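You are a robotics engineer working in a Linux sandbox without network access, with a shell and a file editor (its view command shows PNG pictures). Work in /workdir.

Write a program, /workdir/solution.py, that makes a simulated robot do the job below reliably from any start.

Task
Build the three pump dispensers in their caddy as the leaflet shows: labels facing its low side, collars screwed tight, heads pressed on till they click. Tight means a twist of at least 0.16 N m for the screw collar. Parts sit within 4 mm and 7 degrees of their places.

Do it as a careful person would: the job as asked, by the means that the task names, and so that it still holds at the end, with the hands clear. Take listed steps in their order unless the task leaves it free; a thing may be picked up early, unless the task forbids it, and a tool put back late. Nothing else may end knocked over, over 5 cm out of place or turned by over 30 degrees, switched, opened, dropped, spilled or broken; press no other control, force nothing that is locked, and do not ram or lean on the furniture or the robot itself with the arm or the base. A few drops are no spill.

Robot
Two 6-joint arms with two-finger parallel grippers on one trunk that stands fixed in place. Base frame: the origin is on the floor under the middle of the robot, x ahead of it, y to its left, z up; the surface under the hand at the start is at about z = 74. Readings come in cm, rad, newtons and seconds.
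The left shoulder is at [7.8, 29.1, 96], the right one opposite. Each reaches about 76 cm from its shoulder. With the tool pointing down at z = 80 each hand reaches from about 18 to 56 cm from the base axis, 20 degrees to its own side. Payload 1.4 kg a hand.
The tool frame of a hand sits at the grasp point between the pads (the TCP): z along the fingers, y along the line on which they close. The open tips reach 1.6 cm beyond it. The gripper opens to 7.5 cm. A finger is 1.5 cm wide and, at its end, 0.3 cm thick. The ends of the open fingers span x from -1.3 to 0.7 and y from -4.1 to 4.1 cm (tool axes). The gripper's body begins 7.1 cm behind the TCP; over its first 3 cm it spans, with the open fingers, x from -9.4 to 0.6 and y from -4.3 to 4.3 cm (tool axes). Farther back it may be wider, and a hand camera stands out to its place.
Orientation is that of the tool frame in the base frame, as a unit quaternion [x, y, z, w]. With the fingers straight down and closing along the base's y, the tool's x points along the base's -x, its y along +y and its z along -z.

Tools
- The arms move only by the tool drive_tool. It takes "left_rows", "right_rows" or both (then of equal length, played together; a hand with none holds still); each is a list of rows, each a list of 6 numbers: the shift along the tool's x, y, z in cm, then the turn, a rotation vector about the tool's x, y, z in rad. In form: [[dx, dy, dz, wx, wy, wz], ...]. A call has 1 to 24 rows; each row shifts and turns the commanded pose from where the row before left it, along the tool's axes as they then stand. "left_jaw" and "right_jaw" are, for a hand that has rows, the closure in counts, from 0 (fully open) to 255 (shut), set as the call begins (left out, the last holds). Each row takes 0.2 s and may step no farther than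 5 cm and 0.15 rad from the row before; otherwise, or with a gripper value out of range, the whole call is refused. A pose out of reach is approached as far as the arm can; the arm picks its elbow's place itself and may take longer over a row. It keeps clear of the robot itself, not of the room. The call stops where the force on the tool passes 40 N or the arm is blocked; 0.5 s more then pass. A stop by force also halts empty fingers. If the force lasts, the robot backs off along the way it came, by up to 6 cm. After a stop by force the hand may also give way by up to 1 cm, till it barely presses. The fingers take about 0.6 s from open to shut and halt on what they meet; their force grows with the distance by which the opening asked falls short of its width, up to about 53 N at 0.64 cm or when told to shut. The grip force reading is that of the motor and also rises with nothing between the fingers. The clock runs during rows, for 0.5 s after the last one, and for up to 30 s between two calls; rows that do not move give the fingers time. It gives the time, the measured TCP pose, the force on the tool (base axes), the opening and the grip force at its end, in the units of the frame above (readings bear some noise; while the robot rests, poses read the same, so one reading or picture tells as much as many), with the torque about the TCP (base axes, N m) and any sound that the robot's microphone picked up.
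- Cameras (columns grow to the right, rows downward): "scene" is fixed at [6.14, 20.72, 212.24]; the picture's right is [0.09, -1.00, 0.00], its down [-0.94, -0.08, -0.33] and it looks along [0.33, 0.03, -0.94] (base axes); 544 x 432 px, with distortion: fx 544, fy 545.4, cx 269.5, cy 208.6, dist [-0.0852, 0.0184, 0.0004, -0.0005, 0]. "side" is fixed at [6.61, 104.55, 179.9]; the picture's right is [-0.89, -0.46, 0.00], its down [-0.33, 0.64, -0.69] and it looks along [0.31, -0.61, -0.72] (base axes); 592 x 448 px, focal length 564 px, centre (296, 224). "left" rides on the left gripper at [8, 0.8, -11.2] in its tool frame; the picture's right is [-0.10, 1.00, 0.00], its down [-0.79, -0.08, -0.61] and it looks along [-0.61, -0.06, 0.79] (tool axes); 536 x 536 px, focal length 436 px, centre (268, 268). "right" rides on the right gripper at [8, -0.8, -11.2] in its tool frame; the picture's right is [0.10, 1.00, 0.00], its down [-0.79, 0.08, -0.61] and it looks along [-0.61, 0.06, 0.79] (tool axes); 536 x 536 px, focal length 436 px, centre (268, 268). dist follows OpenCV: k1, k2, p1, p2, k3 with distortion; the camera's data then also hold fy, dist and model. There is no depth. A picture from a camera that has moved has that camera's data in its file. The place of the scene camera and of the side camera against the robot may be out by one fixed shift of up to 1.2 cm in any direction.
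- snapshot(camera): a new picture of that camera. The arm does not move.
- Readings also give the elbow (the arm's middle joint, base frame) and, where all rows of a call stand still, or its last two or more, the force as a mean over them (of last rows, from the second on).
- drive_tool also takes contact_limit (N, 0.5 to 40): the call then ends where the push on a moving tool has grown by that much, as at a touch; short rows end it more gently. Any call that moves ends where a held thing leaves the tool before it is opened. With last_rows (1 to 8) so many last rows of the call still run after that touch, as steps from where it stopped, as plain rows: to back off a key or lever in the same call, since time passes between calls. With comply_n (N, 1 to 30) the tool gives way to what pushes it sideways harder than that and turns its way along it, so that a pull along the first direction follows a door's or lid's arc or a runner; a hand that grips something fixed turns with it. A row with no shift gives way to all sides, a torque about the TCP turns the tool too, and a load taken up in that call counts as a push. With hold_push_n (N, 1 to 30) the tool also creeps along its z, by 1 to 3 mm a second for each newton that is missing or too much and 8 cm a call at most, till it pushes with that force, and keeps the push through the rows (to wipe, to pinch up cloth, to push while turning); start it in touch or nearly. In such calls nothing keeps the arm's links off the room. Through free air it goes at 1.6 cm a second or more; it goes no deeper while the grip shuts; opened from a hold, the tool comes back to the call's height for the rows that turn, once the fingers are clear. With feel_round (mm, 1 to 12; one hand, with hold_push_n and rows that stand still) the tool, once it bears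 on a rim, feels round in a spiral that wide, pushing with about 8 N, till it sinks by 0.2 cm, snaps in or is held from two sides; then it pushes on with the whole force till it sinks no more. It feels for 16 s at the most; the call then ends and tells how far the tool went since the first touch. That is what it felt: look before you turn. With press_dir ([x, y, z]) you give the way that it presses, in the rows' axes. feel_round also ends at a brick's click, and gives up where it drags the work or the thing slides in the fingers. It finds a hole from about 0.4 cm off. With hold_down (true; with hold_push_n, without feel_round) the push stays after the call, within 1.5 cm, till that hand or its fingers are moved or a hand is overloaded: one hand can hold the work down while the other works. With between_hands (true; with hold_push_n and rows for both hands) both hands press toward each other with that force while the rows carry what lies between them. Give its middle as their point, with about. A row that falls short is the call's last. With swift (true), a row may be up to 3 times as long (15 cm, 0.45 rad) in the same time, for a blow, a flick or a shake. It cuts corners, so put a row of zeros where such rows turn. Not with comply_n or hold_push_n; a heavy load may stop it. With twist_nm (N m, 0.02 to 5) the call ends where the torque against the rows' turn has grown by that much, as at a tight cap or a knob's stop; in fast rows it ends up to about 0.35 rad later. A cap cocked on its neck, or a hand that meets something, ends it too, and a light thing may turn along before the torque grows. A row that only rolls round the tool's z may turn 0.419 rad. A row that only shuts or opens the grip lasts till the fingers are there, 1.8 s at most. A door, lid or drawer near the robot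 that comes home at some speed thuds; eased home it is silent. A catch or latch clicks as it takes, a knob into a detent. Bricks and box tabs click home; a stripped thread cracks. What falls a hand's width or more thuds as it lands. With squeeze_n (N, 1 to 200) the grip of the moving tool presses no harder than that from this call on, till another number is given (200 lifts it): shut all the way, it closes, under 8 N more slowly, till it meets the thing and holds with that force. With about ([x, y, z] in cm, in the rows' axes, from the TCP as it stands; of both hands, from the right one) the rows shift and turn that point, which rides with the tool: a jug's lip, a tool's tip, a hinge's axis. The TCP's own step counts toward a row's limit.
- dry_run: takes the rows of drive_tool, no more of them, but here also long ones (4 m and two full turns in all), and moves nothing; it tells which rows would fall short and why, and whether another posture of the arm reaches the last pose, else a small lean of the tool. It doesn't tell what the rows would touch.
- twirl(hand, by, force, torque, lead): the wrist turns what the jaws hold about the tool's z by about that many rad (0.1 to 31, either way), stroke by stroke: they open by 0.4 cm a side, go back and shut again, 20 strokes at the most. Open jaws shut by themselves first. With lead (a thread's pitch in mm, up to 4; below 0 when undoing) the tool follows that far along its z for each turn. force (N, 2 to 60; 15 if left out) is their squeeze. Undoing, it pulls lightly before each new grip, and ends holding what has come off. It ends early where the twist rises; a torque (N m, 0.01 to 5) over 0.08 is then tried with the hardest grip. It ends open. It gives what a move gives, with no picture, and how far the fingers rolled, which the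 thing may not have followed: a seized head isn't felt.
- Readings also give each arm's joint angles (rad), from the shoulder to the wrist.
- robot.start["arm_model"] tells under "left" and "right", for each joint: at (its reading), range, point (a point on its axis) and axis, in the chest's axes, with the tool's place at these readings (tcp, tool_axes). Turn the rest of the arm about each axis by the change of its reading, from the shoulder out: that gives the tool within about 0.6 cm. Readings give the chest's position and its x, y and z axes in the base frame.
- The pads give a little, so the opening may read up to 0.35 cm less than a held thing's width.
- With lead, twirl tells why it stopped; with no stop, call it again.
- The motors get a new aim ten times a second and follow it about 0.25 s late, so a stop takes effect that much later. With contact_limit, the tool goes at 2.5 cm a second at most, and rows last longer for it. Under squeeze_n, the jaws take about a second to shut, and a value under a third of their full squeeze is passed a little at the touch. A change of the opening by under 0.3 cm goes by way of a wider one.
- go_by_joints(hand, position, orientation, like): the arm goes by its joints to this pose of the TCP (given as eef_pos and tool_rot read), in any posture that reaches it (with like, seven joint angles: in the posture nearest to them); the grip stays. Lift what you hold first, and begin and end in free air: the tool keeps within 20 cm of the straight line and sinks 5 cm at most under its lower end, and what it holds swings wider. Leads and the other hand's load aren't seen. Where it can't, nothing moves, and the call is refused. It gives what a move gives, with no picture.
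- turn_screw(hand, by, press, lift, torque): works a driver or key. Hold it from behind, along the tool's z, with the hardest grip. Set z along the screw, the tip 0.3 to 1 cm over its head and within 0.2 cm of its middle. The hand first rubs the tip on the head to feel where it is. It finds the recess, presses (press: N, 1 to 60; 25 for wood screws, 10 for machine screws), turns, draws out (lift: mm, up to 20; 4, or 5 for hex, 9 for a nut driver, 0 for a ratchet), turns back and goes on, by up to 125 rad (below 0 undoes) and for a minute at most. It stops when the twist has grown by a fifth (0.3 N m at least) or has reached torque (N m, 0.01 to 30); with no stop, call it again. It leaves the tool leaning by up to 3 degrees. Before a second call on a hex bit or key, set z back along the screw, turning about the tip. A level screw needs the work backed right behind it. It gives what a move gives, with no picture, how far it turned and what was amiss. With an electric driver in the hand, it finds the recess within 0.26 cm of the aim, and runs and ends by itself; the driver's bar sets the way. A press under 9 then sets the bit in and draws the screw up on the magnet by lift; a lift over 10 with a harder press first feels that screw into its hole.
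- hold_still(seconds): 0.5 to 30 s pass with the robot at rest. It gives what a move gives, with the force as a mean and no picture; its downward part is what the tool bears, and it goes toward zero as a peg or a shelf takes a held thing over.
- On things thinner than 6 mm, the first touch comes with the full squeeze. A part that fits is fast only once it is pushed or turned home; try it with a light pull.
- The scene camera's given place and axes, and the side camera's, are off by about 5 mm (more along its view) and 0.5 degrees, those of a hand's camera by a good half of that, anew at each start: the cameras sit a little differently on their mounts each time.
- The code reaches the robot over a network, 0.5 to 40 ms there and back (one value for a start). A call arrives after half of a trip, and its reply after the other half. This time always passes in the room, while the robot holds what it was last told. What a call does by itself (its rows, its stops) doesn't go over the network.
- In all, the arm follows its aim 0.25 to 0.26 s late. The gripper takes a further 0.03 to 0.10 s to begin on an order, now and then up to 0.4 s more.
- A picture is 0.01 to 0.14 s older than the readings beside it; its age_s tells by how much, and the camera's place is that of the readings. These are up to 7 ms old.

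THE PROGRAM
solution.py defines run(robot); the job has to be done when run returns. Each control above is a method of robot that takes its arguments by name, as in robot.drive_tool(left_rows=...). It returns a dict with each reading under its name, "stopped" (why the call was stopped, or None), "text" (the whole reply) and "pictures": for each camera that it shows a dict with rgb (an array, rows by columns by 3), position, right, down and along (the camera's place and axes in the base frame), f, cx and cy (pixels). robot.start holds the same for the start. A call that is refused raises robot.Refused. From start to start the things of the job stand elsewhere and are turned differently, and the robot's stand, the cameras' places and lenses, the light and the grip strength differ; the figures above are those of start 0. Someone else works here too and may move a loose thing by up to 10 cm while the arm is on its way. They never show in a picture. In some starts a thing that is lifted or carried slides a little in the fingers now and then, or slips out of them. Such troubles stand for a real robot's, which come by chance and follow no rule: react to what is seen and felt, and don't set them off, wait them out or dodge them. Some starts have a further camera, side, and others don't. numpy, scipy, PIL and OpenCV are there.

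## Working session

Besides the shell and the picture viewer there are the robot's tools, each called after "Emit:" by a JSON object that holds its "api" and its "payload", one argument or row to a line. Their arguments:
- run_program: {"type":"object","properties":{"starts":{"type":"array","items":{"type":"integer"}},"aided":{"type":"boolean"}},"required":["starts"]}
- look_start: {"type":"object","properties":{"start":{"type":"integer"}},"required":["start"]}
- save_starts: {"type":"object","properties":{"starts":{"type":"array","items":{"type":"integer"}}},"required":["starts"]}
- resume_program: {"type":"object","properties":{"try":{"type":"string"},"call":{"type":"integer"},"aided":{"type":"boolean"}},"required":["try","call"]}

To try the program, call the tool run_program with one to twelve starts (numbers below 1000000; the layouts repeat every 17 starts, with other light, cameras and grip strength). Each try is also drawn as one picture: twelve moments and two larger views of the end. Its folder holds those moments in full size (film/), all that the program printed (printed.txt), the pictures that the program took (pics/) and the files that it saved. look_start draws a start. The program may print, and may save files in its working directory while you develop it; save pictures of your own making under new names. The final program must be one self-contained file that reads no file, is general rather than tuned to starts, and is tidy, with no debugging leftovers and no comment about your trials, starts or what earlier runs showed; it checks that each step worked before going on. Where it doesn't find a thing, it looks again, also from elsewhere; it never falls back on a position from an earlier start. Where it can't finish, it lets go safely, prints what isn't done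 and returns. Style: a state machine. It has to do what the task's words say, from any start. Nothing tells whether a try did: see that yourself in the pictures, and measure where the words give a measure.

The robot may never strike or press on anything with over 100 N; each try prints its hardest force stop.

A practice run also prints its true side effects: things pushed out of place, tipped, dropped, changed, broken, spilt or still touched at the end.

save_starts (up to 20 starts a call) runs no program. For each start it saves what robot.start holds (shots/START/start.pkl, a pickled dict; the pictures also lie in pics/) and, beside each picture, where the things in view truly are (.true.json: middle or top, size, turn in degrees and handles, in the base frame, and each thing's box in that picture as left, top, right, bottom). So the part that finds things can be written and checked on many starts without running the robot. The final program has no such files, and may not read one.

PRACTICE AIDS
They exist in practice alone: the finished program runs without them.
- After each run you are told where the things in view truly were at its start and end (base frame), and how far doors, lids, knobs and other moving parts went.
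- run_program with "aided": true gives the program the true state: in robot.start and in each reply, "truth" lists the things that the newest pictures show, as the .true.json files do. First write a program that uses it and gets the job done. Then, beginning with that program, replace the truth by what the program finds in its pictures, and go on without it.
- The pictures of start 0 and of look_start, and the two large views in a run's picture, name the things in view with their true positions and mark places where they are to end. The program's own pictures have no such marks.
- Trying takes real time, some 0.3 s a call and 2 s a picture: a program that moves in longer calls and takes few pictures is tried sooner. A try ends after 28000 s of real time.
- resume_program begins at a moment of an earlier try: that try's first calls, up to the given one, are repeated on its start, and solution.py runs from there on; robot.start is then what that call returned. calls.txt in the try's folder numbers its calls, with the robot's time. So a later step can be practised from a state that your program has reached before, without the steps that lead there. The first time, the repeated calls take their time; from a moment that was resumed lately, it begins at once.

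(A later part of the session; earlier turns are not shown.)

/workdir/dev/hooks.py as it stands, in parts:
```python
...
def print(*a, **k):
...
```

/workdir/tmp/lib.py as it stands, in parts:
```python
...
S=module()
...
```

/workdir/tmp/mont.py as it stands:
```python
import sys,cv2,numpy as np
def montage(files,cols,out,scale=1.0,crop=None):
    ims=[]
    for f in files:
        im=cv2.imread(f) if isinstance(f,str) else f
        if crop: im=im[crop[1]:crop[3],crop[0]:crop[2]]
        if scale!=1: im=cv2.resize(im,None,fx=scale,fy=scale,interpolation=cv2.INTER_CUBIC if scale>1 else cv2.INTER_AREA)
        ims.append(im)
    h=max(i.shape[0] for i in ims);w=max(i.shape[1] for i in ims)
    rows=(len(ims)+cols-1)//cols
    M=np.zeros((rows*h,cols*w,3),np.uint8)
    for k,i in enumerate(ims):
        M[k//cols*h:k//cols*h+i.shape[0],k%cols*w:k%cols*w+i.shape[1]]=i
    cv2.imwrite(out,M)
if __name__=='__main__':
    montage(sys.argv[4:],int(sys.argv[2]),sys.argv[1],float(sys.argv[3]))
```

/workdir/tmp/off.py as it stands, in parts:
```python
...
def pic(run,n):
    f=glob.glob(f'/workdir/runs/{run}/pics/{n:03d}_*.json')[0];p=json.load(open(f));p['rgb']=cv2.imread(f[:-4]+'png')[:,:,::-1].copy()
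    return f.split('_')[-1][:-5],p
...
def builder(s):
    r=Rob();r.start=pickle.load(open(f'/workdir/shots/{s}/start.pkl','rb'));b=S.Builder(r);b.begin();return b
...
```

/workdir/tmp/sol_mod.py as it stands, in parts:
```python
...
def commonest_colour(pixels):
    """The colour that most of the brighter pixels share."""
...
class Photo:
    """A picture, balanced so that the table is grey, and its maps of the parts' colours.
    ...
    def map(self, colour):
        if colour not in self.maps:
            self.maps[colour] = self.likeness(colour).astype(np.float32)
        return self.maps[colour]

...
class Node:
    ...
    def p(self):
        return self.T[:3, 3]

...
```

```bash
cd /workdir; cat src/p3_vision.py src/p4_belief.py
```

```text
# ------------------------------------------------------------------------------------ vision

# Blur makes things look smaller by about this many pixels all round.
BLEED = .4


class View:
    """A camera's lens at a pose whose axes are the picture's right, down and along."""

    def __init__(self, picture, T):
        self.R, self.p = T[:3, :3], T[:3, 3]
        self.focal = np.array([picture['f'], picture.get('fy', picture['f'])])
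        self.centre = np.array([picture['cx'], picture['cy']]) - .5
        self.distortion = picture.get('dist')
        self.size = np.array(picture['rgb'].shape[1::-1])

    def distort(self, xy):
        if self.distortion is None:
            return xy
        k1, k2, p1, p2, k3 = self.distortion
        x, y = xy[..., 0], xy[..., 1]
        r = np.minimum(x * x + y * y, 1.)
        gain = 1 + r * (k1 + r * (k2 + r * k3))
        return np.stack([x * gain + 2 * p1 * x * y + p2 * (r + 2 * x * x),
                         y * gain + p1 * (r + 2 * y * y) + 2 * p2 * x * y], -1)

    def project(self, points):
        q = (points - self.p) @ self.R
        return self.distort(q[..., :2] / np.maximum(q[..., 2:], .05)) * self.focal + self.centre

    def depth(self, points):
        return (points - self.p) @ self.R[:, 2]

    def scale(self, point):
        """Pixels for each cm at that point."""
        return self.focal[0] / max(self.depth(point), 2.)

    def inside(self, pixels, border=4):
        return np.all((pixels > border) & (pixels < self.size - 1 - border), -1)

    def on_level(self, pixels, z):
        """Where the rays of these pixels meet the level z; far off if they don't."""
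        seen = (np.asarray(pixels, float) - self.centre) / self.focal
        xy = seen
        for _ in range(4):
            xy = xy + seen - self.distort(xy)
        rays = xy @ self.R[:, :2].T + self.R[:, 2]
        reach = (z - self.p[2]) / (rays[..., 2:] + 1e-9)
        return self.p + rays * np.where(reach > 0, reach, 1e3)

    def slopes(self, points, normals):
        """How fast the pixels of points move along their normals with a twist of the points."""
        moved = self.project(points + .01 * EYE[:, None]) - self.project(points)
        pull = np.einsum('kij,ij->ik', moved, normals) / .01
        return np.c_[pull, np.cross(points, pull)]


def outline(shape, T, view, spacing=2.5):
    """Points on a shape's outline, in its own frame, and their outward normals in the picture."""
    points, normals = [np.zeros((0, 3))], [np.zeros((0, 2))]
    eye = apply(inverse(T), view.p)
    for piece in shape.pieces:
        corners = apply(T, piece.points)
        if view.depth(corners).min() < .5:
            continue
        pixels = view.project(corners)
        start = cv2.convexHull(pixels.astype(np.float32), returnPoints=False).ravel()
        end = np.roll(start, -1)
        edges = pixels[end] - pixels[start]
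        lengths = norm(edges, axis=1) + 1e-9
        way = np.r_[0, np.cumsum(lengths)]
        count = int(np.clip(way[-1] / spacing, 8, 240))
        at = (np.arange(count) + .5) * way[-1] / count
        k = np.searchsorted(way, at) - 1
        share = ((at - way[k]) / lengths[k])[:, None]
        found = piece.points[start[k]] * (1 - share) + piece.points[end[k]] * share
        free = np.ones(count, bool)
        for other in shape.pieces:
            if other is not piece:
                free &= np.isinf(other.hit(eye, found - eye, .02))
        points.append(found[free])
        normals.append((edges[k, ::-1] * (1, -1) / lengths[k, None])[free])
    return np.vstack(points), np.vstack(normals)


def sample(image, pixels):
    pixels = np.asarray(pixels, np.float32)
    flat = pixels.reshape(-1, pixels.shape[-2], 2)
    values = cv2.remap(image, flat, None, cv2.INTER_LINEAR, borderMode=cv2.BORDER_REPLICATE)
    return values.reshape(pixels.shape[:-1] + image.shape[2:])


def commonest_colour(pixels):
    """The colour that most of the brighter pixels share."""
    logs = np.log(pixels + 1.)
    logs = logs[logs.mean(1) > np.percentile(logs.mean(1), 80) - .6]
    hues = np.diff(logs, axis=1)
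    samples = hues[::max(1, len(hues) // 80)]
    close = norm(samples[:, None] - hues, axis=2) < .03
    return np.exp(np.median(logs[close[close.sum(1).argmax()]], axis=0)) - 1


class Photo:
    """A picture, balanced so that the table is grey, and its maps of the parts' colours.

    White things take on the shade of what is round them, and so do the bottles' glossy flanks
    when seen from close by: any edge may be theirs.
    """

    def __init__(self, rgb, table_colour, close):
        self.glossy = ('white', *COLOURS) if close else ('white',)
        self.image = rgb.astype(np.float32) / np.float32(table_colour)
        r, g, b = cv2.split(cv2.GaussianBlur(self.image, (0, 0), .6))
        total = r + g + b + .1
        self.light, self.red, self.yellow = (r + g + b) / 3, (r - g) / total, (g - b) / total
        self.maps = {}

    def map(self, colour):
        if colour not in self.maps:
            self.maps[colour] = self.likeness(colour).astype(np.float32)
        return self.maps[colour]

    def likeness(self, colour):
        light, red, yellow = self.light, self.red, self.yellow
        if colour == 'orange':
            return ramp(red, .07, .17) * ramp(red - 1.15 * yellow, -.01, .03)
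        if colour == 'brown':
            return ramp(red, .03, .09) * ramp(red - 1.15 * yellow, -.03, .01) * ramp(light, .8, .55)
        if colour == 'wood':
            return (ramp(yellow, .02, .055) * ramp(yellow - 1.05 * red, -.01, .01)
                    * ramp(red, 0, .02))
        if colour == 'rack':
            return ramp(red, .04, .09) * ramp(red - .7 * yellow, -.01, .015)
        if colour == 'green':
            return ramp(red, -.04, -.1) * ramp(yellow, -.05, 0)
        if colour == 'blue':
            return ramp(yellow, -.06, -.13) * ramp(red, -.01, -.05)
        if colour == 'dark':
            return ramp(light, .75, .4) * ramp(np.hypot(red, yellow + .015), .11, .06)
        if colour == 'table':
            return (ramp(light, .4, .6) * ramp(np.hypot(red, yellow), .04, .02)
                    * (1 - self.map('paper')))
        if colour == 'paper':
            return ramp(light, .6, .8) * ramp(red + yellow, -.01, -.025)
        return (ramp(light, .4, .6) * ramp(red + yellow, 0, -.03)
                * ramp(np.hypot(red, yellow + .02), .09, .05))

    def grain(self, width):
        """How clearly the picture has edges of one direction, as vectors of twice their angle."""
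        if width not in self.maps:
            image = cv2.GaussianBlur(np.sqrt(self.image), (0, 0), .4 + .3 * width)
            x, y = (cv2.Sobel(image, -1, k, 1 - k) * width / 8 for k in (1, 0))
            sums = np.dstack([(x * x - y * y).sum(2), (2 * x * y).sum(2), (x * x + y * y).sum(2)])
            sums = cv2.GaussianBlur(sums, (0, 0), .8 * width)
            self.maps[width] = sums[..., :2] / (sums[..., 2:] + 2e-4)
        return self.maps[width]

    def borders(self, pixels, normals, width):
        """How well the picture's edges, of whatever colours, run across the normals."""
        x, y = np.moveaxis(normals, -1, 0)
        grain = sample(self.grain(width), pixels)
        return grain[..., 0] * (x * x - y * y) + grain[..., 1] * 2 * x * y

    def edges(self, colour, pixels, normals, reach):
        """Offset along each normal to where the colour ends, and how clear that edge is."""
        steps = np.arange(-int(2 * reach) - 8, int(2 * reach) + 9) / 2
        lines = pixels[:, None] + steps[:, None] * normals[:, None]
        aside = normals[:, None, ::-1] * (-.6, .6)
        colours = (sample(self.image, lines + aside) + sample(self.image, lines - aside)) / 2
        sums = np.cumsum(sample(self.map(colour), lines), 1)
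        at = np.arange(8, len(steps) - 8)
        drop = (sums[:, at - 2] - sums[:, at - 7] - sums[:, at + 6] + sums[:, at + 1]) / 5
        contrast = norm(colours[:, at + 1] - colours[:, at - 1], axis=2)
        if colour in self.glossy:
            drop = np.maximum(drop, self.borders(lines[:, at], normals[:, None], 1) - .2)
        nearness = 1 - .4 * (steps[at] / (reach + 1)) ** 2
        best = (np.maximum(drop, 0) * contrast * nearness).argmax(1)
        row = np.arange(len(pixels))
        near = at[best, None] + np.arange(-3, 4)
        change = colours[row, near[:, -1]] - colours[row, near[:, 0]]
        slope = colours[row[:, None], near + 1] - colours[row[:, None], near - 1]
        mass = np.maximum(np.einsum('ijk,ik->ij', slope, change), 0) ** 2 + 1e-15
        clear = ramp(drop[row, best], .15, .45) * ramp(contrast[row, best], .02, .08)
        return (mass * steps[near]).sum(1) / mass.sum(1) + BLEED, clear

    def search(self, colour, pixels, normals, window, blocked):
        """Shifts of an outline within a window, and how well it borders the colour at each."""
        step = max(1., window / 14)
        shifts = np.c_[tuple(grid(*[np.arange(-int(window / step), int(window / step) + 1)] * 2))]
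        every = 1 + len(pixels) // 100
        lines = pixels[::every] + step * shifts[:, None]
        reach = normals[::every] * (.5 + step)
        inner, outer = (sample(self.map(colour), lines + k * reach) for k in (-1, 1))
        fit = inner - outer
        if colour in self.glossy:
            fit = .4 * fit + .7 * self.borders(lines, normals[::every], round(.4 + step / 2))
        usable = 1 - sample(blocked, lines)
        count = np.maximum(usable.sum(1), .7 * usable.shape[1])
        return step * shifts, (fit * usable).sum(1) / count


# ------------------------------------------------------------------------------------ belief

# The turns that leave an outline nearly as it is.
AMBIGUITIES = {'caddy': pose(turn(2, math.pi)), 'collar': pose(turn(0, math.pi), 2.2 * UP),
               **{colour: pose(turn(2, math.pi / 2)) for colour in COLOURS}}


def spread(level, height, lean, yaw):
    return np.array([level, level, height, lean, lean, yaw])


class Belief:
    """Mean and covariance of all that is uncertain."""

    def __init__(self):
        self.x, self.P = np.zeros(0), np.zeros((0, 0))

    def allot(self, deviations, means=0.):
        cells = slice(len(self.x), len(self.x) + len(deviations))
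        self.x, self.P = np.pad(self.x, (0, len(deviations))), np.pad(self.P, (0, len(deviations)))
        self.fade(cells, 0., deviations)
        self.x[cells] = means
        return cells

    def fade(self, cells, kept, deviations):
        """Keeps a share of what is known of these cells and adds new doubt."""
        self.x[cells] *= kept
        self.P[cells] *= kept
        self.P[:, cells] *= kept
        self.P[cells, cells] += np.diag(np.square(deviations))


class Evidence:
    """Errors measured along rows of twists, each group with the Jacobian of its twist.

    The errors of a group may share a bias of the given deviation.
    """

    def __init__(self, groups, bias=0.):
        self.J = np.vstack([J for J, _, _, _ in groups])
        self.M = np.zeros((len(self.J),) * 2)
        self.b = np.zeros(len(self.J))
        for k, (_, rows, errors, weights) in enumerate(groups):
            at = slice(6 * k, 6 * k + 6)
            shared = bias ** 2 / (1 + bias ** 2 * weights.sum()) * (weights @ rows)
            gain = (rows - shared).T * weights
            self.M[at, at], self.b[at] = gain @ rows, gain @ errors

    def fuse(self, mean, P, around):
        """Kalman update of mean and P by evidence that was gathered at the state around."""
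        PJ = P @ self.J.T
        gain = np.linalg.solve(np.eye(len(self.b)) + self.J @ PJ @ self.M, PJ.T).T
        P = P - gain @ self.M @ PJ.T
        return mean + gain @ (self.b + self.M @ self.J @ (around - mean)), (P + P.T) / 2


def twist_rows(axes, origin):
    """Twists about the base's origin of shifts along, and turns about, axes at an origin."""
    rows = np.zeros((6, 6))
    rows[:3, :3], rows[:3, 3:], rows[3:, 3:] = axes, cross_matrix(origin) @ axes, axes
    return rows


class Node:
    """A frame with an uncertain pose on a parent frame, or on the base."""

    def __init__(self, belief, parent=None, T=np.eye(4), deviations=np.zeros(6)):
        self.belief, self.cells = belief, belief.allot(deviations)
        self.parent, self.anchor = parent, T

    def put(self, parent, T, deviations):
        self.parent, self.anchor = parent, T
        self.belief.fade(self.cells, 0., deviations)

    def loosen(self, deviations):
        self.belief.fade(self.cells, 1., deviations)

    def local(self, x=None):
        error = (self.belief.x if x is None else x)[self.cells]
        return pose(rotation(error[3:]) @ self.anchor[:3, :3], self.anchor[:3, 3] + error[:3])

    def frame(self, x):
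        """Pose in the base frame, and the Jacobian of its twist."""
        above, J = self.parent.frame(x) if self.parent else (np.eye(4), np.zeros((6, len(x))))
        T, J = above @ self.local(x), J.copy()
        J[:, self.cells] = twist_rows(above[:3, :3], T[:3, 3])
        return T, J

    def at(self, x):
        return self.parent.at(x) @ self.local(x) if self.parent else self.local(x)

    @property
    def T(self):
        return self.at(self.belief.x)

    @property
    def p(self):
        return self.T[:3, 3]

    def root(self):
        return self.parent.root() if self.parent else self


class Thing(Node):
    """Something that can be seen, hide other things and be in the way.

    It is confirmed once a hand's camera has seen it, and doubted while it isn't where it should
    be. votes counts the evidence that its labels, its low side, its open end or its nozzle face
    as thought, and poise the evidence that it rests on the table in the way that is thought.
    """

    def __init__(self, belief, kind, shape=None):
        super().__init__(belief)
        self.kind, self.shape = kind, shape or SHAPES[kind]
        self.located = self.confirmed = self.doubted = self.fitted = False
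        self.votes, self.poise, self.viewpoints, self.failures, self.errands = 0., 1., [], 0, 0

    def __str__(self):
        return self.kind + ' bottle' * (self.kind in COLOURS)

    @property
    def middle(self):
        return apply(self.T, self.shape.middle)

    @property
    def ambiguous(self):
        return (self.poise < 1 and not self.parent
                or self.votes < 1 and self.kind in (*AMBIGUITIES, 'head'))

    def put(self, parent, T, deviations):
        super().put(parent, T, deviations)
        self.located, self.doubted = True, False

    def unsettle(self, slide, swing, sunk=0.):
        """Doubts its pose: it may be cocked in its place, or have sunk or swung in the fingers."""
        if not isinstance(self.parent, Tool):
            lean = .07 * swing / math.sqrt(self.shape.radius)
            return self.loosen(spread(.1 * slide, .2 * slide, lean, .03 * swing))
        down, lever = -self.parent.T[2, :3] * (1, 0, 1), self.local()[:3, 3] - PAD
        self.belief.x[self.cells][:3] += sunk * down
        ways = [(*slide * way, 0, 0, 0) for way in (.25 * down, .07 * np.cross(EYE[1], down))]
        ways += [(*np.cross(spin, lever), *spin) for spin in swing * EYE[:2] * [[.025], [.06]]]
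        self.belief.P[self.cells, self.cells] += np.transpose(ways) @ np.array(ways)

    def spin(self, angle, doubt=0.):
        """Turns it about its own axis."""
        self.anchor = self.anchor @ spun(angle)
        way = np.r_[0, 0, 0, doubt * self.anchor[:3, 2]]
        self.belief.P[self.cells, self.cells] += np.outer(way, way)

    def attach(self, parent, deviations):
        """Changes the parent and leaves the thing where it is."""
        self.put(parent, inverse(parent.T) @ self.T if parent else self.T, deviations)


class Tool:
    """The true pose of a hand: its joints' readings and a learnt model of their errors."""

    MIDDLE = np.array([.5, .3, 1.5, 1.1, 1.57, 0])
    DRIFT = np.array([1.5, 1.5, 1.5, 2., 2., 2.5]) * 1e-3
    # Means and deviations in mrad: offset, gain, bow, sag, backlash and wind-up of each joint.
    MEANS = np.array([[0] * 6, [0] * 6, [0] * 6, [0, .8, 1.1, 8, 20, 0], [0, 0, 0, 1.8, .6, 0],
                      [-2.5, -.7, -.2, -1, -1.8, -1.8]])
    DEVIATIONS = np.array([[12, 12, 12, 40, 40, 50], [7] * 6, [7] * 6, [0, 2, 3, 8, 8, 8],
                           [0, 0, 1, 1.5, 1.5, 1.5], [1] * 6])

    def __init__(self, belief, side):
        self.belief, self.side, self.sign = belief, side, SIDES[side]
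        self.cells = belief.allot(self.DEVIATIONS.ravel() * 1e-3, self.MEANS.ravel() * 1e-3)
        self.drift = belief.allot(self.DRIFT)
        self.base = Node(belief, None, pose(turn(1, -.012), base_of(self.sign)),
                         np.array([.7, .5, .5, .008, .01, .008]))
        self.fingers = {side: Thing(belief, 'finger', FINGERS[side]) for side in FINGERS}
        self.palm, self.lens = Thing(belief, 'palm', PALM), Thing(belief, 'lens', LENS)
        for body in (self.palm, self.lens):
            body.put(self, np.eye(4), np.zeros(6))
        self.q = self.opening = self.terms = self.cache = self.balls = None

    def update(self, q, lag, opening):
        if self.q is not None:
            kept = math.exp(-norm(q - self.q) / .8)
            self.belief.fade(self.drift, kept, self.DRIFT * math.sqrt(1 - kept ** 2))
        self.q, self.opening, self.cache = q, opening, None
        strain = lag - np.clip(lag, -1.3 * FRICTION, 1.3 * FRICTION)
        load = weight_torques(self.sign, q) - STIFFNESS * strain
        self.terms = np.array([np.ones(6), np.sin(q - self.MIDDLE), 1 - np.cos(q - self.MIDDLE),
                               load, np.tanh(load / [1, .1, .1, .05, .03, .01]),
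                               np.tanh(lag / .006)])
        self.balls = self.arm_balls(q)
        for side, finger in self.fingers.items():
            finger.put(self, shift((0, side * opening / 2, 0)), np.array([0, .008, 0, 0, 0, 0]))

    def errors(self, x):
        """The joints' errors at this posture, and what carries the ideal arm onto the true one."""
        offsets = (x[self.cells].reshape(6, 6) * self.terms).sum(0) + x[self.drift]
        return offsets, self.base.local(x) @ shift(-base_of(self.sign))

    def frame(self, x):
        key = x[self.cells.start:self.base.cells.stop].tobytes()
        if self.cache is None or self.cache[0] != key:
            offsets, carry = self.errors(x)
            R, p = links(self.sign, self.q + offsets)
            axes = joint_axes(self.sign, R) @ carry[:3, :3].T
            twists = np.c_[np.cross(apply(carry, p[:6]), axes), axes].T
            J = self.base.frame(x)[1]
            J[:, self.drift] = twists
            J[:, self.cells] = np.hstack([twists * term for term in self.terms])
            self.cache = key, carry @ pose(R[5], p[6]), J
        return self.cache[1:]

    def at(self, x):
        return self.frame(x)[0]

    @property
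    def T(self):
        return self.at(self.belief.x)

    def root(self):
        return self

    def twists(self, point):
        """Shift of a point on the hand, and its turn, for each joint: 6 by 6."""
        J = self.frame(self.belief.x)[1][:, self.drift]
        return np.vstack([J[:3] - cross_matrix(point) @ J[3:], J[3:]])

    def doubt(self):
        """How far the TCP may be from where it is thought to be."""
        T, J = self.frame(self.belief.x)
        J = J[:3] - cross_matrix(T[:3, 3]) @ J[3:]
        return math.sqrt(np.trace(J @ self.belief.P @ J.T) / 3)

    def pose_at(self, q):
        offsets, carry = self.errors(self.belief.x)
        return carry @ forward(self.sign, q + offsets)

    def joints_for(self, T, excess=0.):
        offsets, carry = self.errors(self.belief.x)
        return backward(self.sign, inverse(carry) @ T, excess) - offsets

    def arm_balls(self, q):
        """Centres (..., n, 3) and radii of balls that cover the arm up to the wrist."""
        offsets, carry = self.errors(self.belief.x)
        R, p = links(self.sign, q + offsets)
        knee = p[2] + R[2] @ np.array([-ELBOW_OFFSET, 0, 0])
        balls = [(p[1] + share * (p[2] - p[1]), 4.2) for share in (0, .25, .5, .75)]
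        balls += [(p[2], 5.), (knee + 1.5 * R[2][..., 2], 4.8)]
        balls += [(knee + share * (p[3] - knee), 3.4) for share in (.3, .5, .7, .85)]
        balls += [(p[3], 4.), (p[4], 3.3), (p[4] - 3 * R[5][..., 2], 3.3)]
        balls += [(p[4] + R[3] @ [-6., 0, 0], 4.2), (p[4] + R[3] @ [-4., 0, -4], 3.)]
        centres = np.stack([centre for centre, _ in balls], -2)
        return apply(carry, centres), np.array([radius for _, radius in balls])
```

```bash
cd /workdir; ls -d runs/* tries/* 2>/dev/null | tail -5; ls; cat tmp/off.py; grep -n "def best_view" -A48 src/p7_plans.py; grep -n "def rack_places" -A16 src/p7_plans.py; cat mk.sh; ls dev
```

```text
runs/029_start207
runs/029_start208
runs/029_start209
runs/029_start210
runs/029_start211
dev
final_v1.py
mk.sh
pics
runs
shots
solution.py
src
src_v17
src_v18
src_v19
src_v20
src_v21
src_v26
src_v27
src_v28
src_v29
start0
tmp
from lib import *
def pic(run,n):
    f=glob.glob(f'/workdir/runs/{run}/pics/{n:03d}_*.json')[0];p=json.load(open(f));p['rgb']=cv2.imread(f[:-4]+'png')[:,:,::-1].copy()
    return f.split('_')[-1][:-5],p
class Rob:
    class Refused(Exception): pass
def builder(s):
    r=Rob();r.start=pickle.load(open(f'/workdir/shots/{s}/start.pkl','rb'));b=S.Builder(r);b.begin();return b
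def pose_to(b,name,p,opening=None):
    w=b.world
    if name not in S.SIDES: return
    axes=np.array([p['right'],p['down'],p['along']],float).T;l,_,r=np.linalg.svd(axes)
    T=S.pose(l@r,p['position'])@S.inverse(w.cameras[name].anchor);tool=w.tools[name]
    tool.update(S.backward(tool.sign,T,.5),np.zeros(6),opening or tool.opening)
def rest(b):
    for t in b.world.tools.values(): t.update(S.REST.copy(),np.zeros(6),t.opening)
def show(n,name,st,w):
    print(n,name,w.table_colours[name].round(),' '.join('%s%.2f/%.2f'%(t.kind[:3],st.qualities.get(t,-1),s) for t,s in st.shares.items() if t.kind!='finger'),*['MISS'+t.kind for t in st.missing],'caddyvotes %.1f'%w.one('caddy').votes)
def feed(b,run,n,opening=None,seek=False):
    name,p=pic(run,n);rest(b);pose_to(b,name,p,opening);st=b.world.look(name,p,seek);show(n,name,st,b.world);return name,p,st
if __name__=='__main__':
    from mont import montage
    b=builder(203);run='029_start203';ims=[]
    for n in (7,8,12,15,18,20): feed(b,run,n,seek=True)
    w=b.world;print([(t.kind,t.p.round(1)) for t in w.things if t.kind in('pump','rack')])
    for t in w.all('pump'): t.located=t.p[1]<-1
    for n,o in ((421,3),(426,3),(430,3),(432,3),(436,3)):
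        name,p,st=feed(b,run,n,o);ims.append(overlay(w,name,p,1))
    b=builder(202);run='029_start202';w=b.world
    for n in (7,8,12,14,17,19,22,24): name,p,st=feed(b,run,n,seek=True);ims+=[overlay(w,name,p,1)]*(n in(7,12,14))
    print([(t.kind,t.p.round(1)) for t in w.things if t.kind in('caddy','seal') and t.located])
    montage(ims,4,'m.png',.62)
426:def best_view(arm, points, distance, thing=None, near=None):
427-    """Cost and posture of the arm's best view of some points, unlike earlier views of that thing.
428-
429-    The other arm is taken to make way, unless it holds the thing: that is best seen across the
430-    fingers, to show how it has swung between them.
431-    """
432-    world, best, target = arm.world, (np.inf, None), points.mean(0)
433-    holder = [arm.other.tool] if thing and thing is arm.other.load else []
434-    bodies = [body for body in world.bodies(world.cameras[arm.side])
435-              if body.root() in holder or not isinstance(body.root(), Tool)]
436-    postures, rays, costs = viewpoints(arm, Room(arm, (), bool(holder)), target, distance, near)
437-    costs = costs + 2 * bool(arm.load)
438-    for eye in thing.viewpoints if thing else ():
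439-        costs = costs + 2 * ramp(rays @ (target - eye) / norm(target - eye), .8, 1)
440-    if holder:
441-        costs = costs + 5 * ramp(abs(rays @ holder[0].T[:3, 1]), .7, .1)
442-    if thing and thing.ambiguous:
443-        costs = costs + ramp(rays[:, 2], -.85, -.97)
444-        costs = costs + 2 * ramp(abs(rays @ thing.T[:3, 2]), .7, .3) * (thing.kind == 'collar')
445-    for k in np.argsort(costs)[:60]:
446-        if costs[k] > best[0]:
447-            break
448-        view = arm.view_from(postures[k])
449-        scenery = Scenery(view, bodies, holder, world.belief.x)
450-        best = min(best, (costs[k] + 5 * scenery.hides(points, None, thing).mean(), postures[k]),
451-                   key=lambda offer: offer[0])
452-    return best
453-
454-
168:def rack_places(world):
169-    """The free holes of the rack."""
170-    rack, pumps = world.one('rack'), [pump for pump in world.all('pump') if pump.located]
171-    holes = [Place(rack, shift((x, 0, RACK_TOP)), PARTS['pump'].entry) for x in RACK_HOLES]
172-    return [hole for hole in holes if rack.located
173-            and not any(pump.parent is rack and gap(pump.T, hole.T)[0] < 3 for pump in pumps)]
174-
175-
176-def attitudes(part):
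177-    """The ways in which one turn of the hand can put a part on the table, leaning no further."""
178-    falls = [EYE] * (part.kind != 'pump') + part.shape.falls
179-    falls += [attitude(*lean) for lean in PARTS[part.kind].leans]
180-    if isinstance(part.parent, Tool):
181-        tilt = math.pi - lean_of(part.local())
182-        return [fall for fall in falls if part.kind == 'pump' or abs(lean_of(fall) - tilt) < 1.6]
183-    if part.kind == 'pump':
184-        return part.shape.falls
#!/bin/bash
# usage: mk.sh [extra files]  -> development build
cd /workdir; cat src/p*.py dev/hooks.py "$@" > solution.py; python -m py_compile solution.py && rm -rf __pycache__
ex1.py
ex2.py
ex3.py
ex4.py
ex_base.py
hooks.py
kin0.py
vis0.py
x1.py
x2.py
x3.py
x4.py
x5.py
x6.py
x7.py
```

```bash
cd /workdir; head -40 runs/029_start203/printed.txt; sed -n '385,432p' runs/029_start203/calls.txt | cut -c1-150; echo; head -30 runs/029_start202/printed.txt; cat dev/hooks.py | head -80
```

```text
pump of the blue bottle: got no clear view of the pump
pump of the blue bottle: found no pump
pump of the blue bottle: found no pump
pump of the blue bottle: found no pump
pump of the blue bottle: found no pump
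collar of the brown bottle: got no clear view of the collar
collar of the brown bottle: got no clear view of the collar
Not done: pump of the blue bottle, collar of the blue bottle, head of the blue bottle.
385 570.7 s drive_tool
386 572.6 s drive_tool
387 572.6 s snapshot
388 572.7 s snapshot
389 573.2 s snapshot
390 576.0 s drive_tool
391 576.0 s snapshot
392 577.9 s drive_tool
393 577.9 s snapshot
394 580.0 s drive_tool
395 580.0 s snapshot
396 583.0 s drive_tool
397 583.0 s snapshot
398 586.7 s drive_tool
399 586.7 s snapshot
400 590.9 s drive_tool
401 590.9 s snapshot
402 597.0 s drive_tool
403 601.7 s drive_tool
404 607.0 s drive_tool
405 609.8 s drive_tool
406 609.8 s snapshot
407 613.6 s drive_tool
408 613.7 s snapshot
409 616.4 s drive_tool
410 616.4 s snapshot
411 620.4 s drive_tool
412 620.4 s snapshot
413 625.8 s drive_tool
414 627.7 s drive_tool
415 627.8 s snapshot
416 631.2 s drive_tool
417 631.2 s snapshot
418 635.4 s drive_tool
419 635.4 s snapshot
420 639.2 s drive_tool
421 639.3 s snapshot
422 645.2 s drive_tool
423 649.5 s drive_tool
424 654.3 s drive_tool
425 654.3 s snapshot
426 660.2 s drive_tool
427 665.6 s drive_tool
428 666.5 s drive_tool
429 671.8 s drive_tool
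430 675.2 s drive_tool
431 675.2 s snapshot
432 680.7 s drive_tool

start: got no clear view of the caddy
green bottle: found no seal
seal of the green bottle: the seal does not sit in its place
pump of the brown bottle: got no clear view of the pump
seal of the brown bottle: got no clear view of the seal
seal of the brown bottle: found no seal
seal of the brown bottle: found no seal
seal of the brown bottle: found no seal
seal of the brown bottle: found no seal
pump of the blue bottle: got no clear view of the pump
collar of the green bottle: found no seal
collar of the green bottle: found no seal
Not done: seal of the brown bottle, pump of the brown bottle, collar of the brown bottle, head of the brown bottle.


# ================================================================ development hooks
import os, pickle, time, traceback, sys, gzip
np.set_printoptions(precision=2, suppress=True, linewidth=200)
_KIND = {'neck seal': 'seal', 'screw collar': 'collar', 'pump head': 'head', 'caddy': 'caddy', 'pump': 'pump', **{c + ' bottle': c for c in COLOURS}}
class _D: log = None; n = 0; looks = 0; truth = None; t = 0; replies = []; t0 = time.time(); builder = None; overlays = True; prints = 0; depth = 0; events = None
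def say(*a):
    print('[%d %.0fs]' % (_D.n, time.time() - _D.t0), *a, file=_D.log, flush=True)
class Proxy:
    def __init__(s, robot): s.robot = robot; s.start = robot.start; s.Refused = robot.Refused
    def __getstate__(s): return dict(start=s.start)
    def __getattr__(s, name):
        if name.startswith('__') or name == 'robot': raise AttributeError(name)
        def call(**k):
            r = getattr(s.robot, name)(**k); _D.n += 1
            _D.truth = r.get('truth', _D.truth)
            pics = {c: {**p, 'rgb': cv2.imencode('.png', p['rgb'])[1]} for c, p in (r.get('pictures') or {}).items()}
            pickle.dump((name, k, {**r, 'pictures': pics}), _D.rec); _D.rec.flush()
            if name != 'snapshot':
                odd = [l for l in r['text'].split('\n') if not l.startswith(('left', 'right', 't:', 'chest', 'truth', 'stops so far', 'heard: none'))]
                if odd or r['stopped']: say('TEXT', r['stopped'], odd)
            return r
        return call
def true_parts():
    out = []
    for t in _D.truth or []:
        if t['name'] in _KIND: out.append((_KIND[t['name']], np.array(t['centre'], float), t.get('yaw', 0), t.get('tilt', 0)))
    return out
_MID = {'seal': (0, 0, .64), 'pump': (0, 0, -3.6), 'caddy': (0, 0, 3.1), 'collar': (0, 0, 1.1), 'head': (0, -1.55, 1.1)}
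def versus(t):
    c = apply(t.T, _MID.get(t.kind, (0, 0, 6.1))); o = [a for a in true_parts() if a[0] == t.kind]
    if not o: return '%s %s' % (t.kind, c)
    k, p, yaw, tilt = min(o, key=lambda a: norm(a[1] - c))
    return '%s true %s yaw %s tilt %s err %s dyaw %.1f lean %.1f' % (t.kind, p, yaw, tilt, c - p, math.degrees(wrap(yaw_of(t.T) - math.radians(yaw), t.shape.period or 1e-9)), math.degrees(lean_of(t.T)))
def overlay(world, name, pic):
    kept = dict(world.table_colours); st = Study(world, name, pic); world.table_colours = kept; im = pic['rgb'][:, :, ::-1].copy(); v = st.view
    for s in st.sight([t for t in world.things if t.located]):
        u = v.project(apply(s.thing.T, s.points)); e, c = st.photo.edges(s.thing.shape.colour, u, s.normals, 2.5)
        for a, ee, cc in zip(np.round(u).astype(int), e, c):
            if 0 <= a[1] < im.shape[0] and 0 <= a[0] < im.shape[1]: im[a[1], a[0]] = (0, 255, 0) if cc > .3 and abs(ee) < 1.5 else (0, 0, 255)
    return im
_look = World.look
def look(self, name, picture=None, *a, **k):
    picture = picture or self.robot.snapshot(camera=name)['pictures'][name]
    t0 = time.process_time(); st = _look(self, name, picture, *a, **k); q = st.qualities
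    say('look', name, '%.1fs' % (time.process_time() - t0), ' '.join('%s%.2f' % (t.kind[:3], v) for t, v in q.items() if name in SIDES or v < .5), *['MISS ' + t.kind for t in st.missing], *['v%s%.1f' % (t.kind[:3], t.votes) for t in q if t.kind in AMBIGUITIES and t.votes < 4 and name in SIDES])
    b = _D.builder
    if b and b.plan and b.plan.part and _D.truth and name in SIDES and b.job and b.state.__name__ not in ('choose', 'search'):
        say('     ', versus(b.plan.part), 'Q%.2f/%.2f' % (q.get(b.plan.part, -1), st.shares.get(b.plan.part, -1)), held(b.plan.part))
        if b.plan.place and b.plan.place.anchor and b.state.__name__ not in ('approach', 'grasp'): say('     ', versus(b.plan.place.anchor))
    if _D.overlays:
        im = overlay(self, name, picture); cv2.putText(im, '%d %s' % (_D.n, b.state.__name__ if b else ''), (4, 16), 0, .55, (255, 0, 255), 2)
        cv2.imwrite('o%04d_%s.jpg' % (_D.n, name), im, [cv2.IMWRITE_JPEG_QUALITY, 92])
    return st
def held(t):
    if not isinstance(t.parent, Tool): return ''
    e = t.belief.x[t.cells]; return 'inhand %s %s' % (e[:3], np.degrees(e[3:]).round(1))
World.look = look
_stand = World.stand
def stand(self, thing, T):
    was = thing.p if thing.located else None; _stand(self, thing, T)
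    if _D.n > 0: say('  STAND from', was, versus(thing))
World.stand = stand
_print = print
def print(*a, **k):
    if 'file' not in k:
        if sys.exc_info()[0] not in (None, Setback): say(traceback.format_exc())
        say('PRINT', *a); a = ('[%d]' % _D.n, *a)
        b = _D.builder
        if b and b.plan and b.plan.part and _D.truth: say('     ', versus(b.plan.part))
        _D.prints += 1
        if not str(a[1]).startswith(('Not done', 'All three', 'Trace')): return
        a = (str(a)[:150], 'setbacks', _D.prints - 1)
    _print(*a, **k)
_settle = Arm.settle
def settle(self, goal, point, slack, *a, **k):
    n = _D.n; e = _settle(self, goal, point, slack, *a, **k)
    say('  settle %d calls err %.2f' % (_D.n - n, e), apply(self.tool.T, point) - apply(goal, point)); return e
Arm.settle = settle
```

```bash
cd /workdir/tmp; export OMP_NUM_THREADS=1 OPENBLAS_NUM_THREADS=1; ls ../runs/029_start203/pics/*.png | sed 's/.*\///' | awk -F_ '$1+0>=880 && $1+0<=1045' | tr '\n' ' '; python - <<'E'
import glob,os
fs=sorted(glob.glob('/workdir/runs/029_start203/pics/*.png'),key=lambda f:int(os.path.basename(f).split('_')[0]))
fs=[f for f in fs if 905<=int(os.path.basename(f).split('_')[0])<=985 and ('left' in f or 'right' in f)]
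print(len(fs))
os.system('python mont.py m.png 6 .48 '+' '.join(fs[:30]))
E
```

```text
1000_left.png 1009_left.png 1010_scene.png 1011_side.png 1014_left.png 1015_scene.png 1016_side.png 1019_left.png 1021_left.png 1026_left.png 1029_left.png 1031_left.png 1034_left.png 1036_left.png 1043_left.png 881_left.png 883_left.png 885_left.png 887_left.png 891_right.png 893_left.png 895_left.png 897_left.png 900_left.png 902_left.png 904_left.png 906_left.png 908_left.png 909_scene.png 910_side.png 917_left.png 919_left.png 923_left.png 925_left.png 927_left.png 930_left.png 933_left.png 940_left.png 943_left.png 946_left.png 954_left.png 963_left.png 971_left.png 979_left.png 985_left.png 998_left.png 17
```

View /workdir/tmp/m.png

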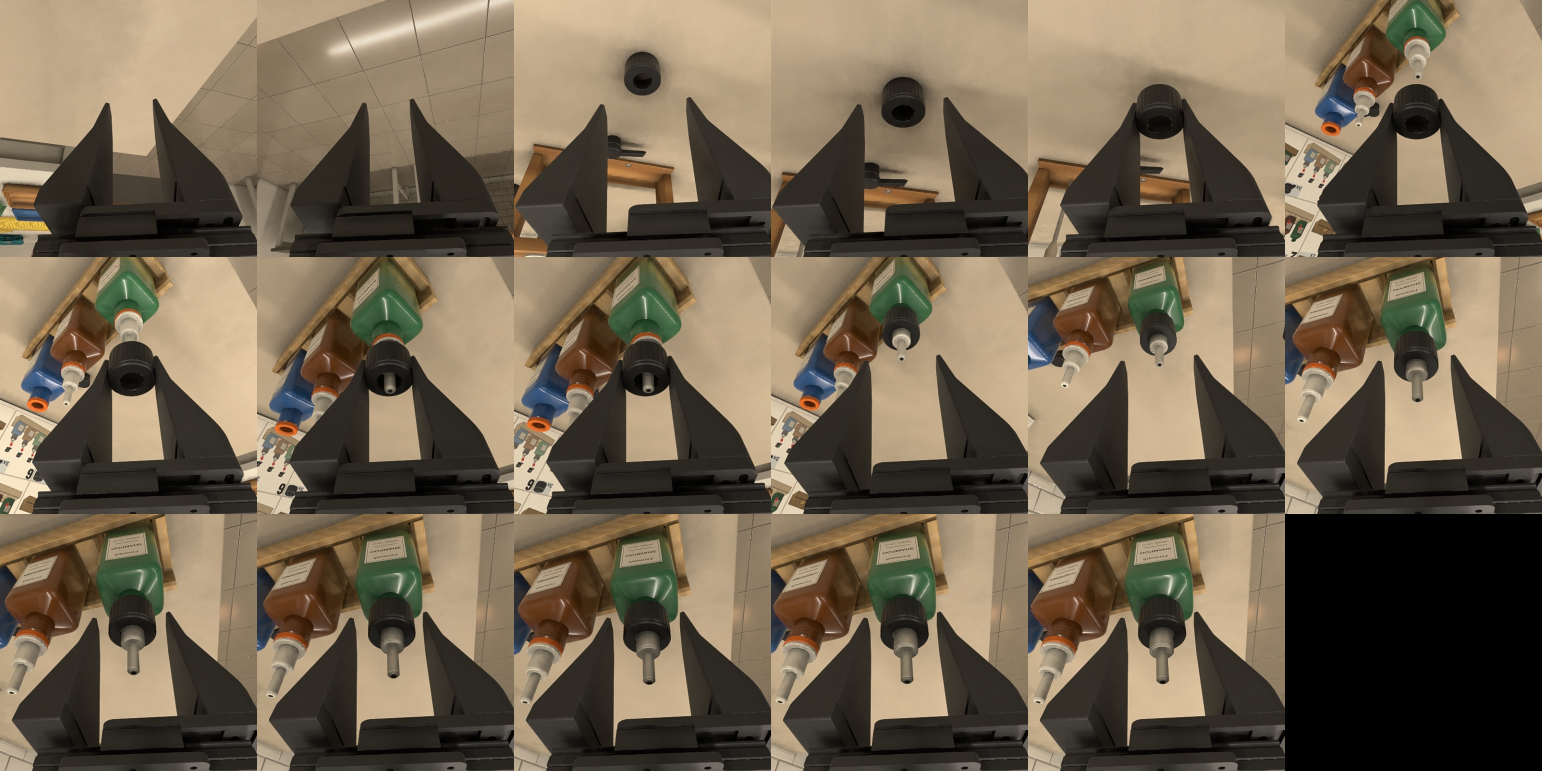

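```bash
cd /workdir/tmp; python - <<'E'
import glob,os,cv2,numpy as np
fs=sorted(glob.glob('/workdir/runs/029_start203/pics/*.png'),key=lambda f:int(os.path.basename(f).split('_')[0]))
fs=[f for f in fs if 1014<=int(os.path.basename(f).split('_')[0]) and ('left' in f or 'right' in f)]
print(len(fs))
ims=[]
for f in fs[:40]:
    im=cv2.resize(cv2.imread(f),(200,200),interpolation=cv2.INTER_AREA);cv2.putText(im,os.path.basename(f)[:6],(2,14),0,.5,(255,0,255),1);ims.append(im)
ims+=[ims[0]*0]*(40-len(ims))
cv2.imwrite('m.png',np.vstack([np.hstack(ims[i:i+8]) for i in range(0,40,8)]))
E
```

```text
62
```

View /workdir/tmp/m.png

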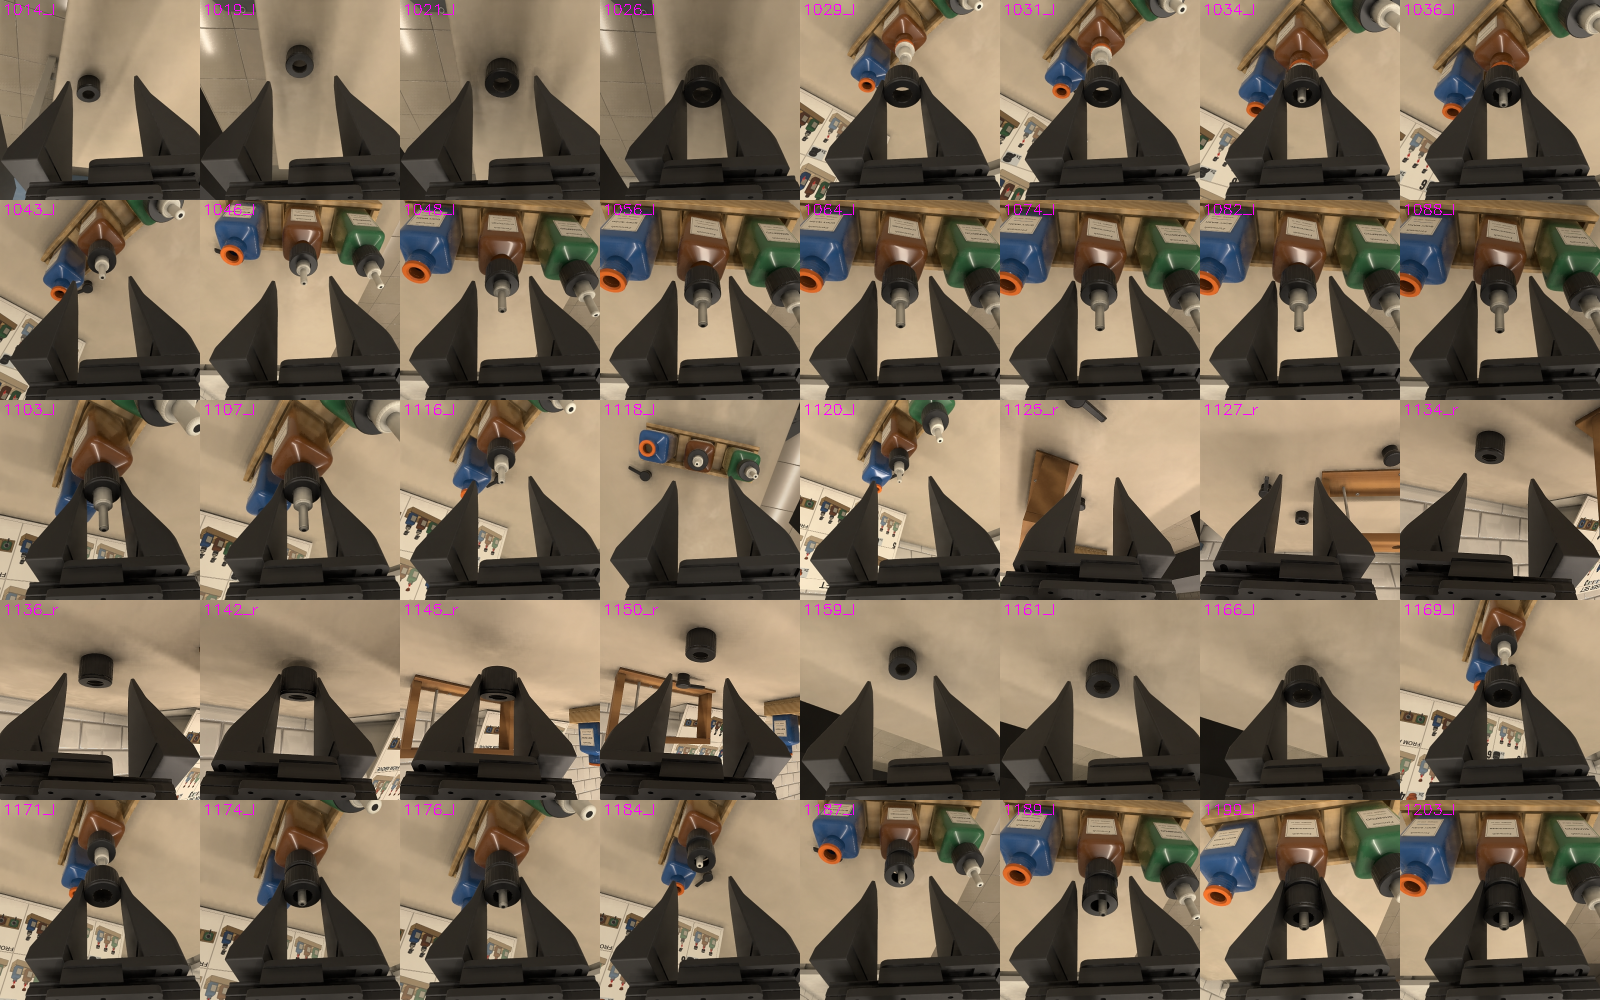

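```bash
cd /workdir/tmp; export OMP_NUM_THREADS=1 OPENBLAS_NUM_THREADS=1; python - <<'E'
from off import *
for s in range(200,212):
    out=[]
    for cam in ('scene','left','right'):
        fs=sorted(glob.glob(f'/workdir/runs/029_start{s}/pics/*_{cam}.png'))[1:60:4]
        cs=[];cl=[]
        for f in fs:
            im=cv2.imread(f)[:,:,::-1];px=im[4:300:10,4::10].reshape(-1,3)
            cs.append(S.commonest_colour(px));cl.append((px.max(1)>=254).mean())
        out.append('%s %s clip %.2f'%(cam[0],np.median(cs,0).round(),np.median(cl)))
    print(s,*out)
b=builder(202);run='029_start202';w=b.world;ims=[]
for n in (7,12,14,602,606,611):
    try: name,p=pic(run,n)
    except Exception: continue
    im=p['rgb'];px=im[4:300:10,4::10].reshape(-1,3);c=S.commonest_colour(px);ph=S.Photo(im,c,True)
    ims+=[im[:,:,::-1],(np.dstack([ph.map('white'),ph.map('table'),ph.map('wood')])*255).astype(np.uint8)]
from mont import montage
montage(ims,4,'m.png',.6)
E
```

```text
200 s [223. 199. 164.] clip 0.04 l [197. 172. 138.] clip 0.00 r [216. 200. 172.] clip 0.00
201 s [189. 169. 145.] clip 0.00 l [156. 146. 125.] clip 0.00 r [163. 156. 143.] clip 0.00
202 s [191. 178. 154.] clip 0.00 l [255. 255. 251.] clip 0.52 r [176. 162. 139.] clip 0.00
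203 s [166. 150. 126.] clip 0.00 l [185. 162. 130.] clip 0.00 r [199. 175. 142.] clip 0.00
204 s [178. 172. 153.] clip 0.02 l [172. 156. 134.] clip 0.00 r [168. 155. 144.] clip 0.00
205 s [188. 165. 139.] clip 0.02 l [208. 176. 147.] clip 0.00 r [207. 185. 161.] clip 0.01
206 s [226. 209. 184.] clip 0.00 l [194. 179. 156.] clip 0.00 r [206. 193. 183.] clip 0.00
207 s [191. 174. 160.] clip 0.02 l [169. 154. 141.] clip 0.00 r [186. 171. 156.] clip 0.00
208 s [220. 201. 164.] clip 0.02 l [216. 189. 158.] clip 0.00 r [232. 200. 162.] clip 0.32
209 s [173. 161. 149.] clip 0.00 l [183. 165. 149.] clip 0.00 r [184. 180. 171.] clip 0.00
210 s [172. 159. 139.] clip 0.00 l [200. 186. 171.] clip 0.00 r [188. 172. 153.] clip 0.00
211 s [238. 230. 209.] clip 0.18 l [192. 179. 161.] clip 0.00 r [202. 202. 184.] clip 0.00
```

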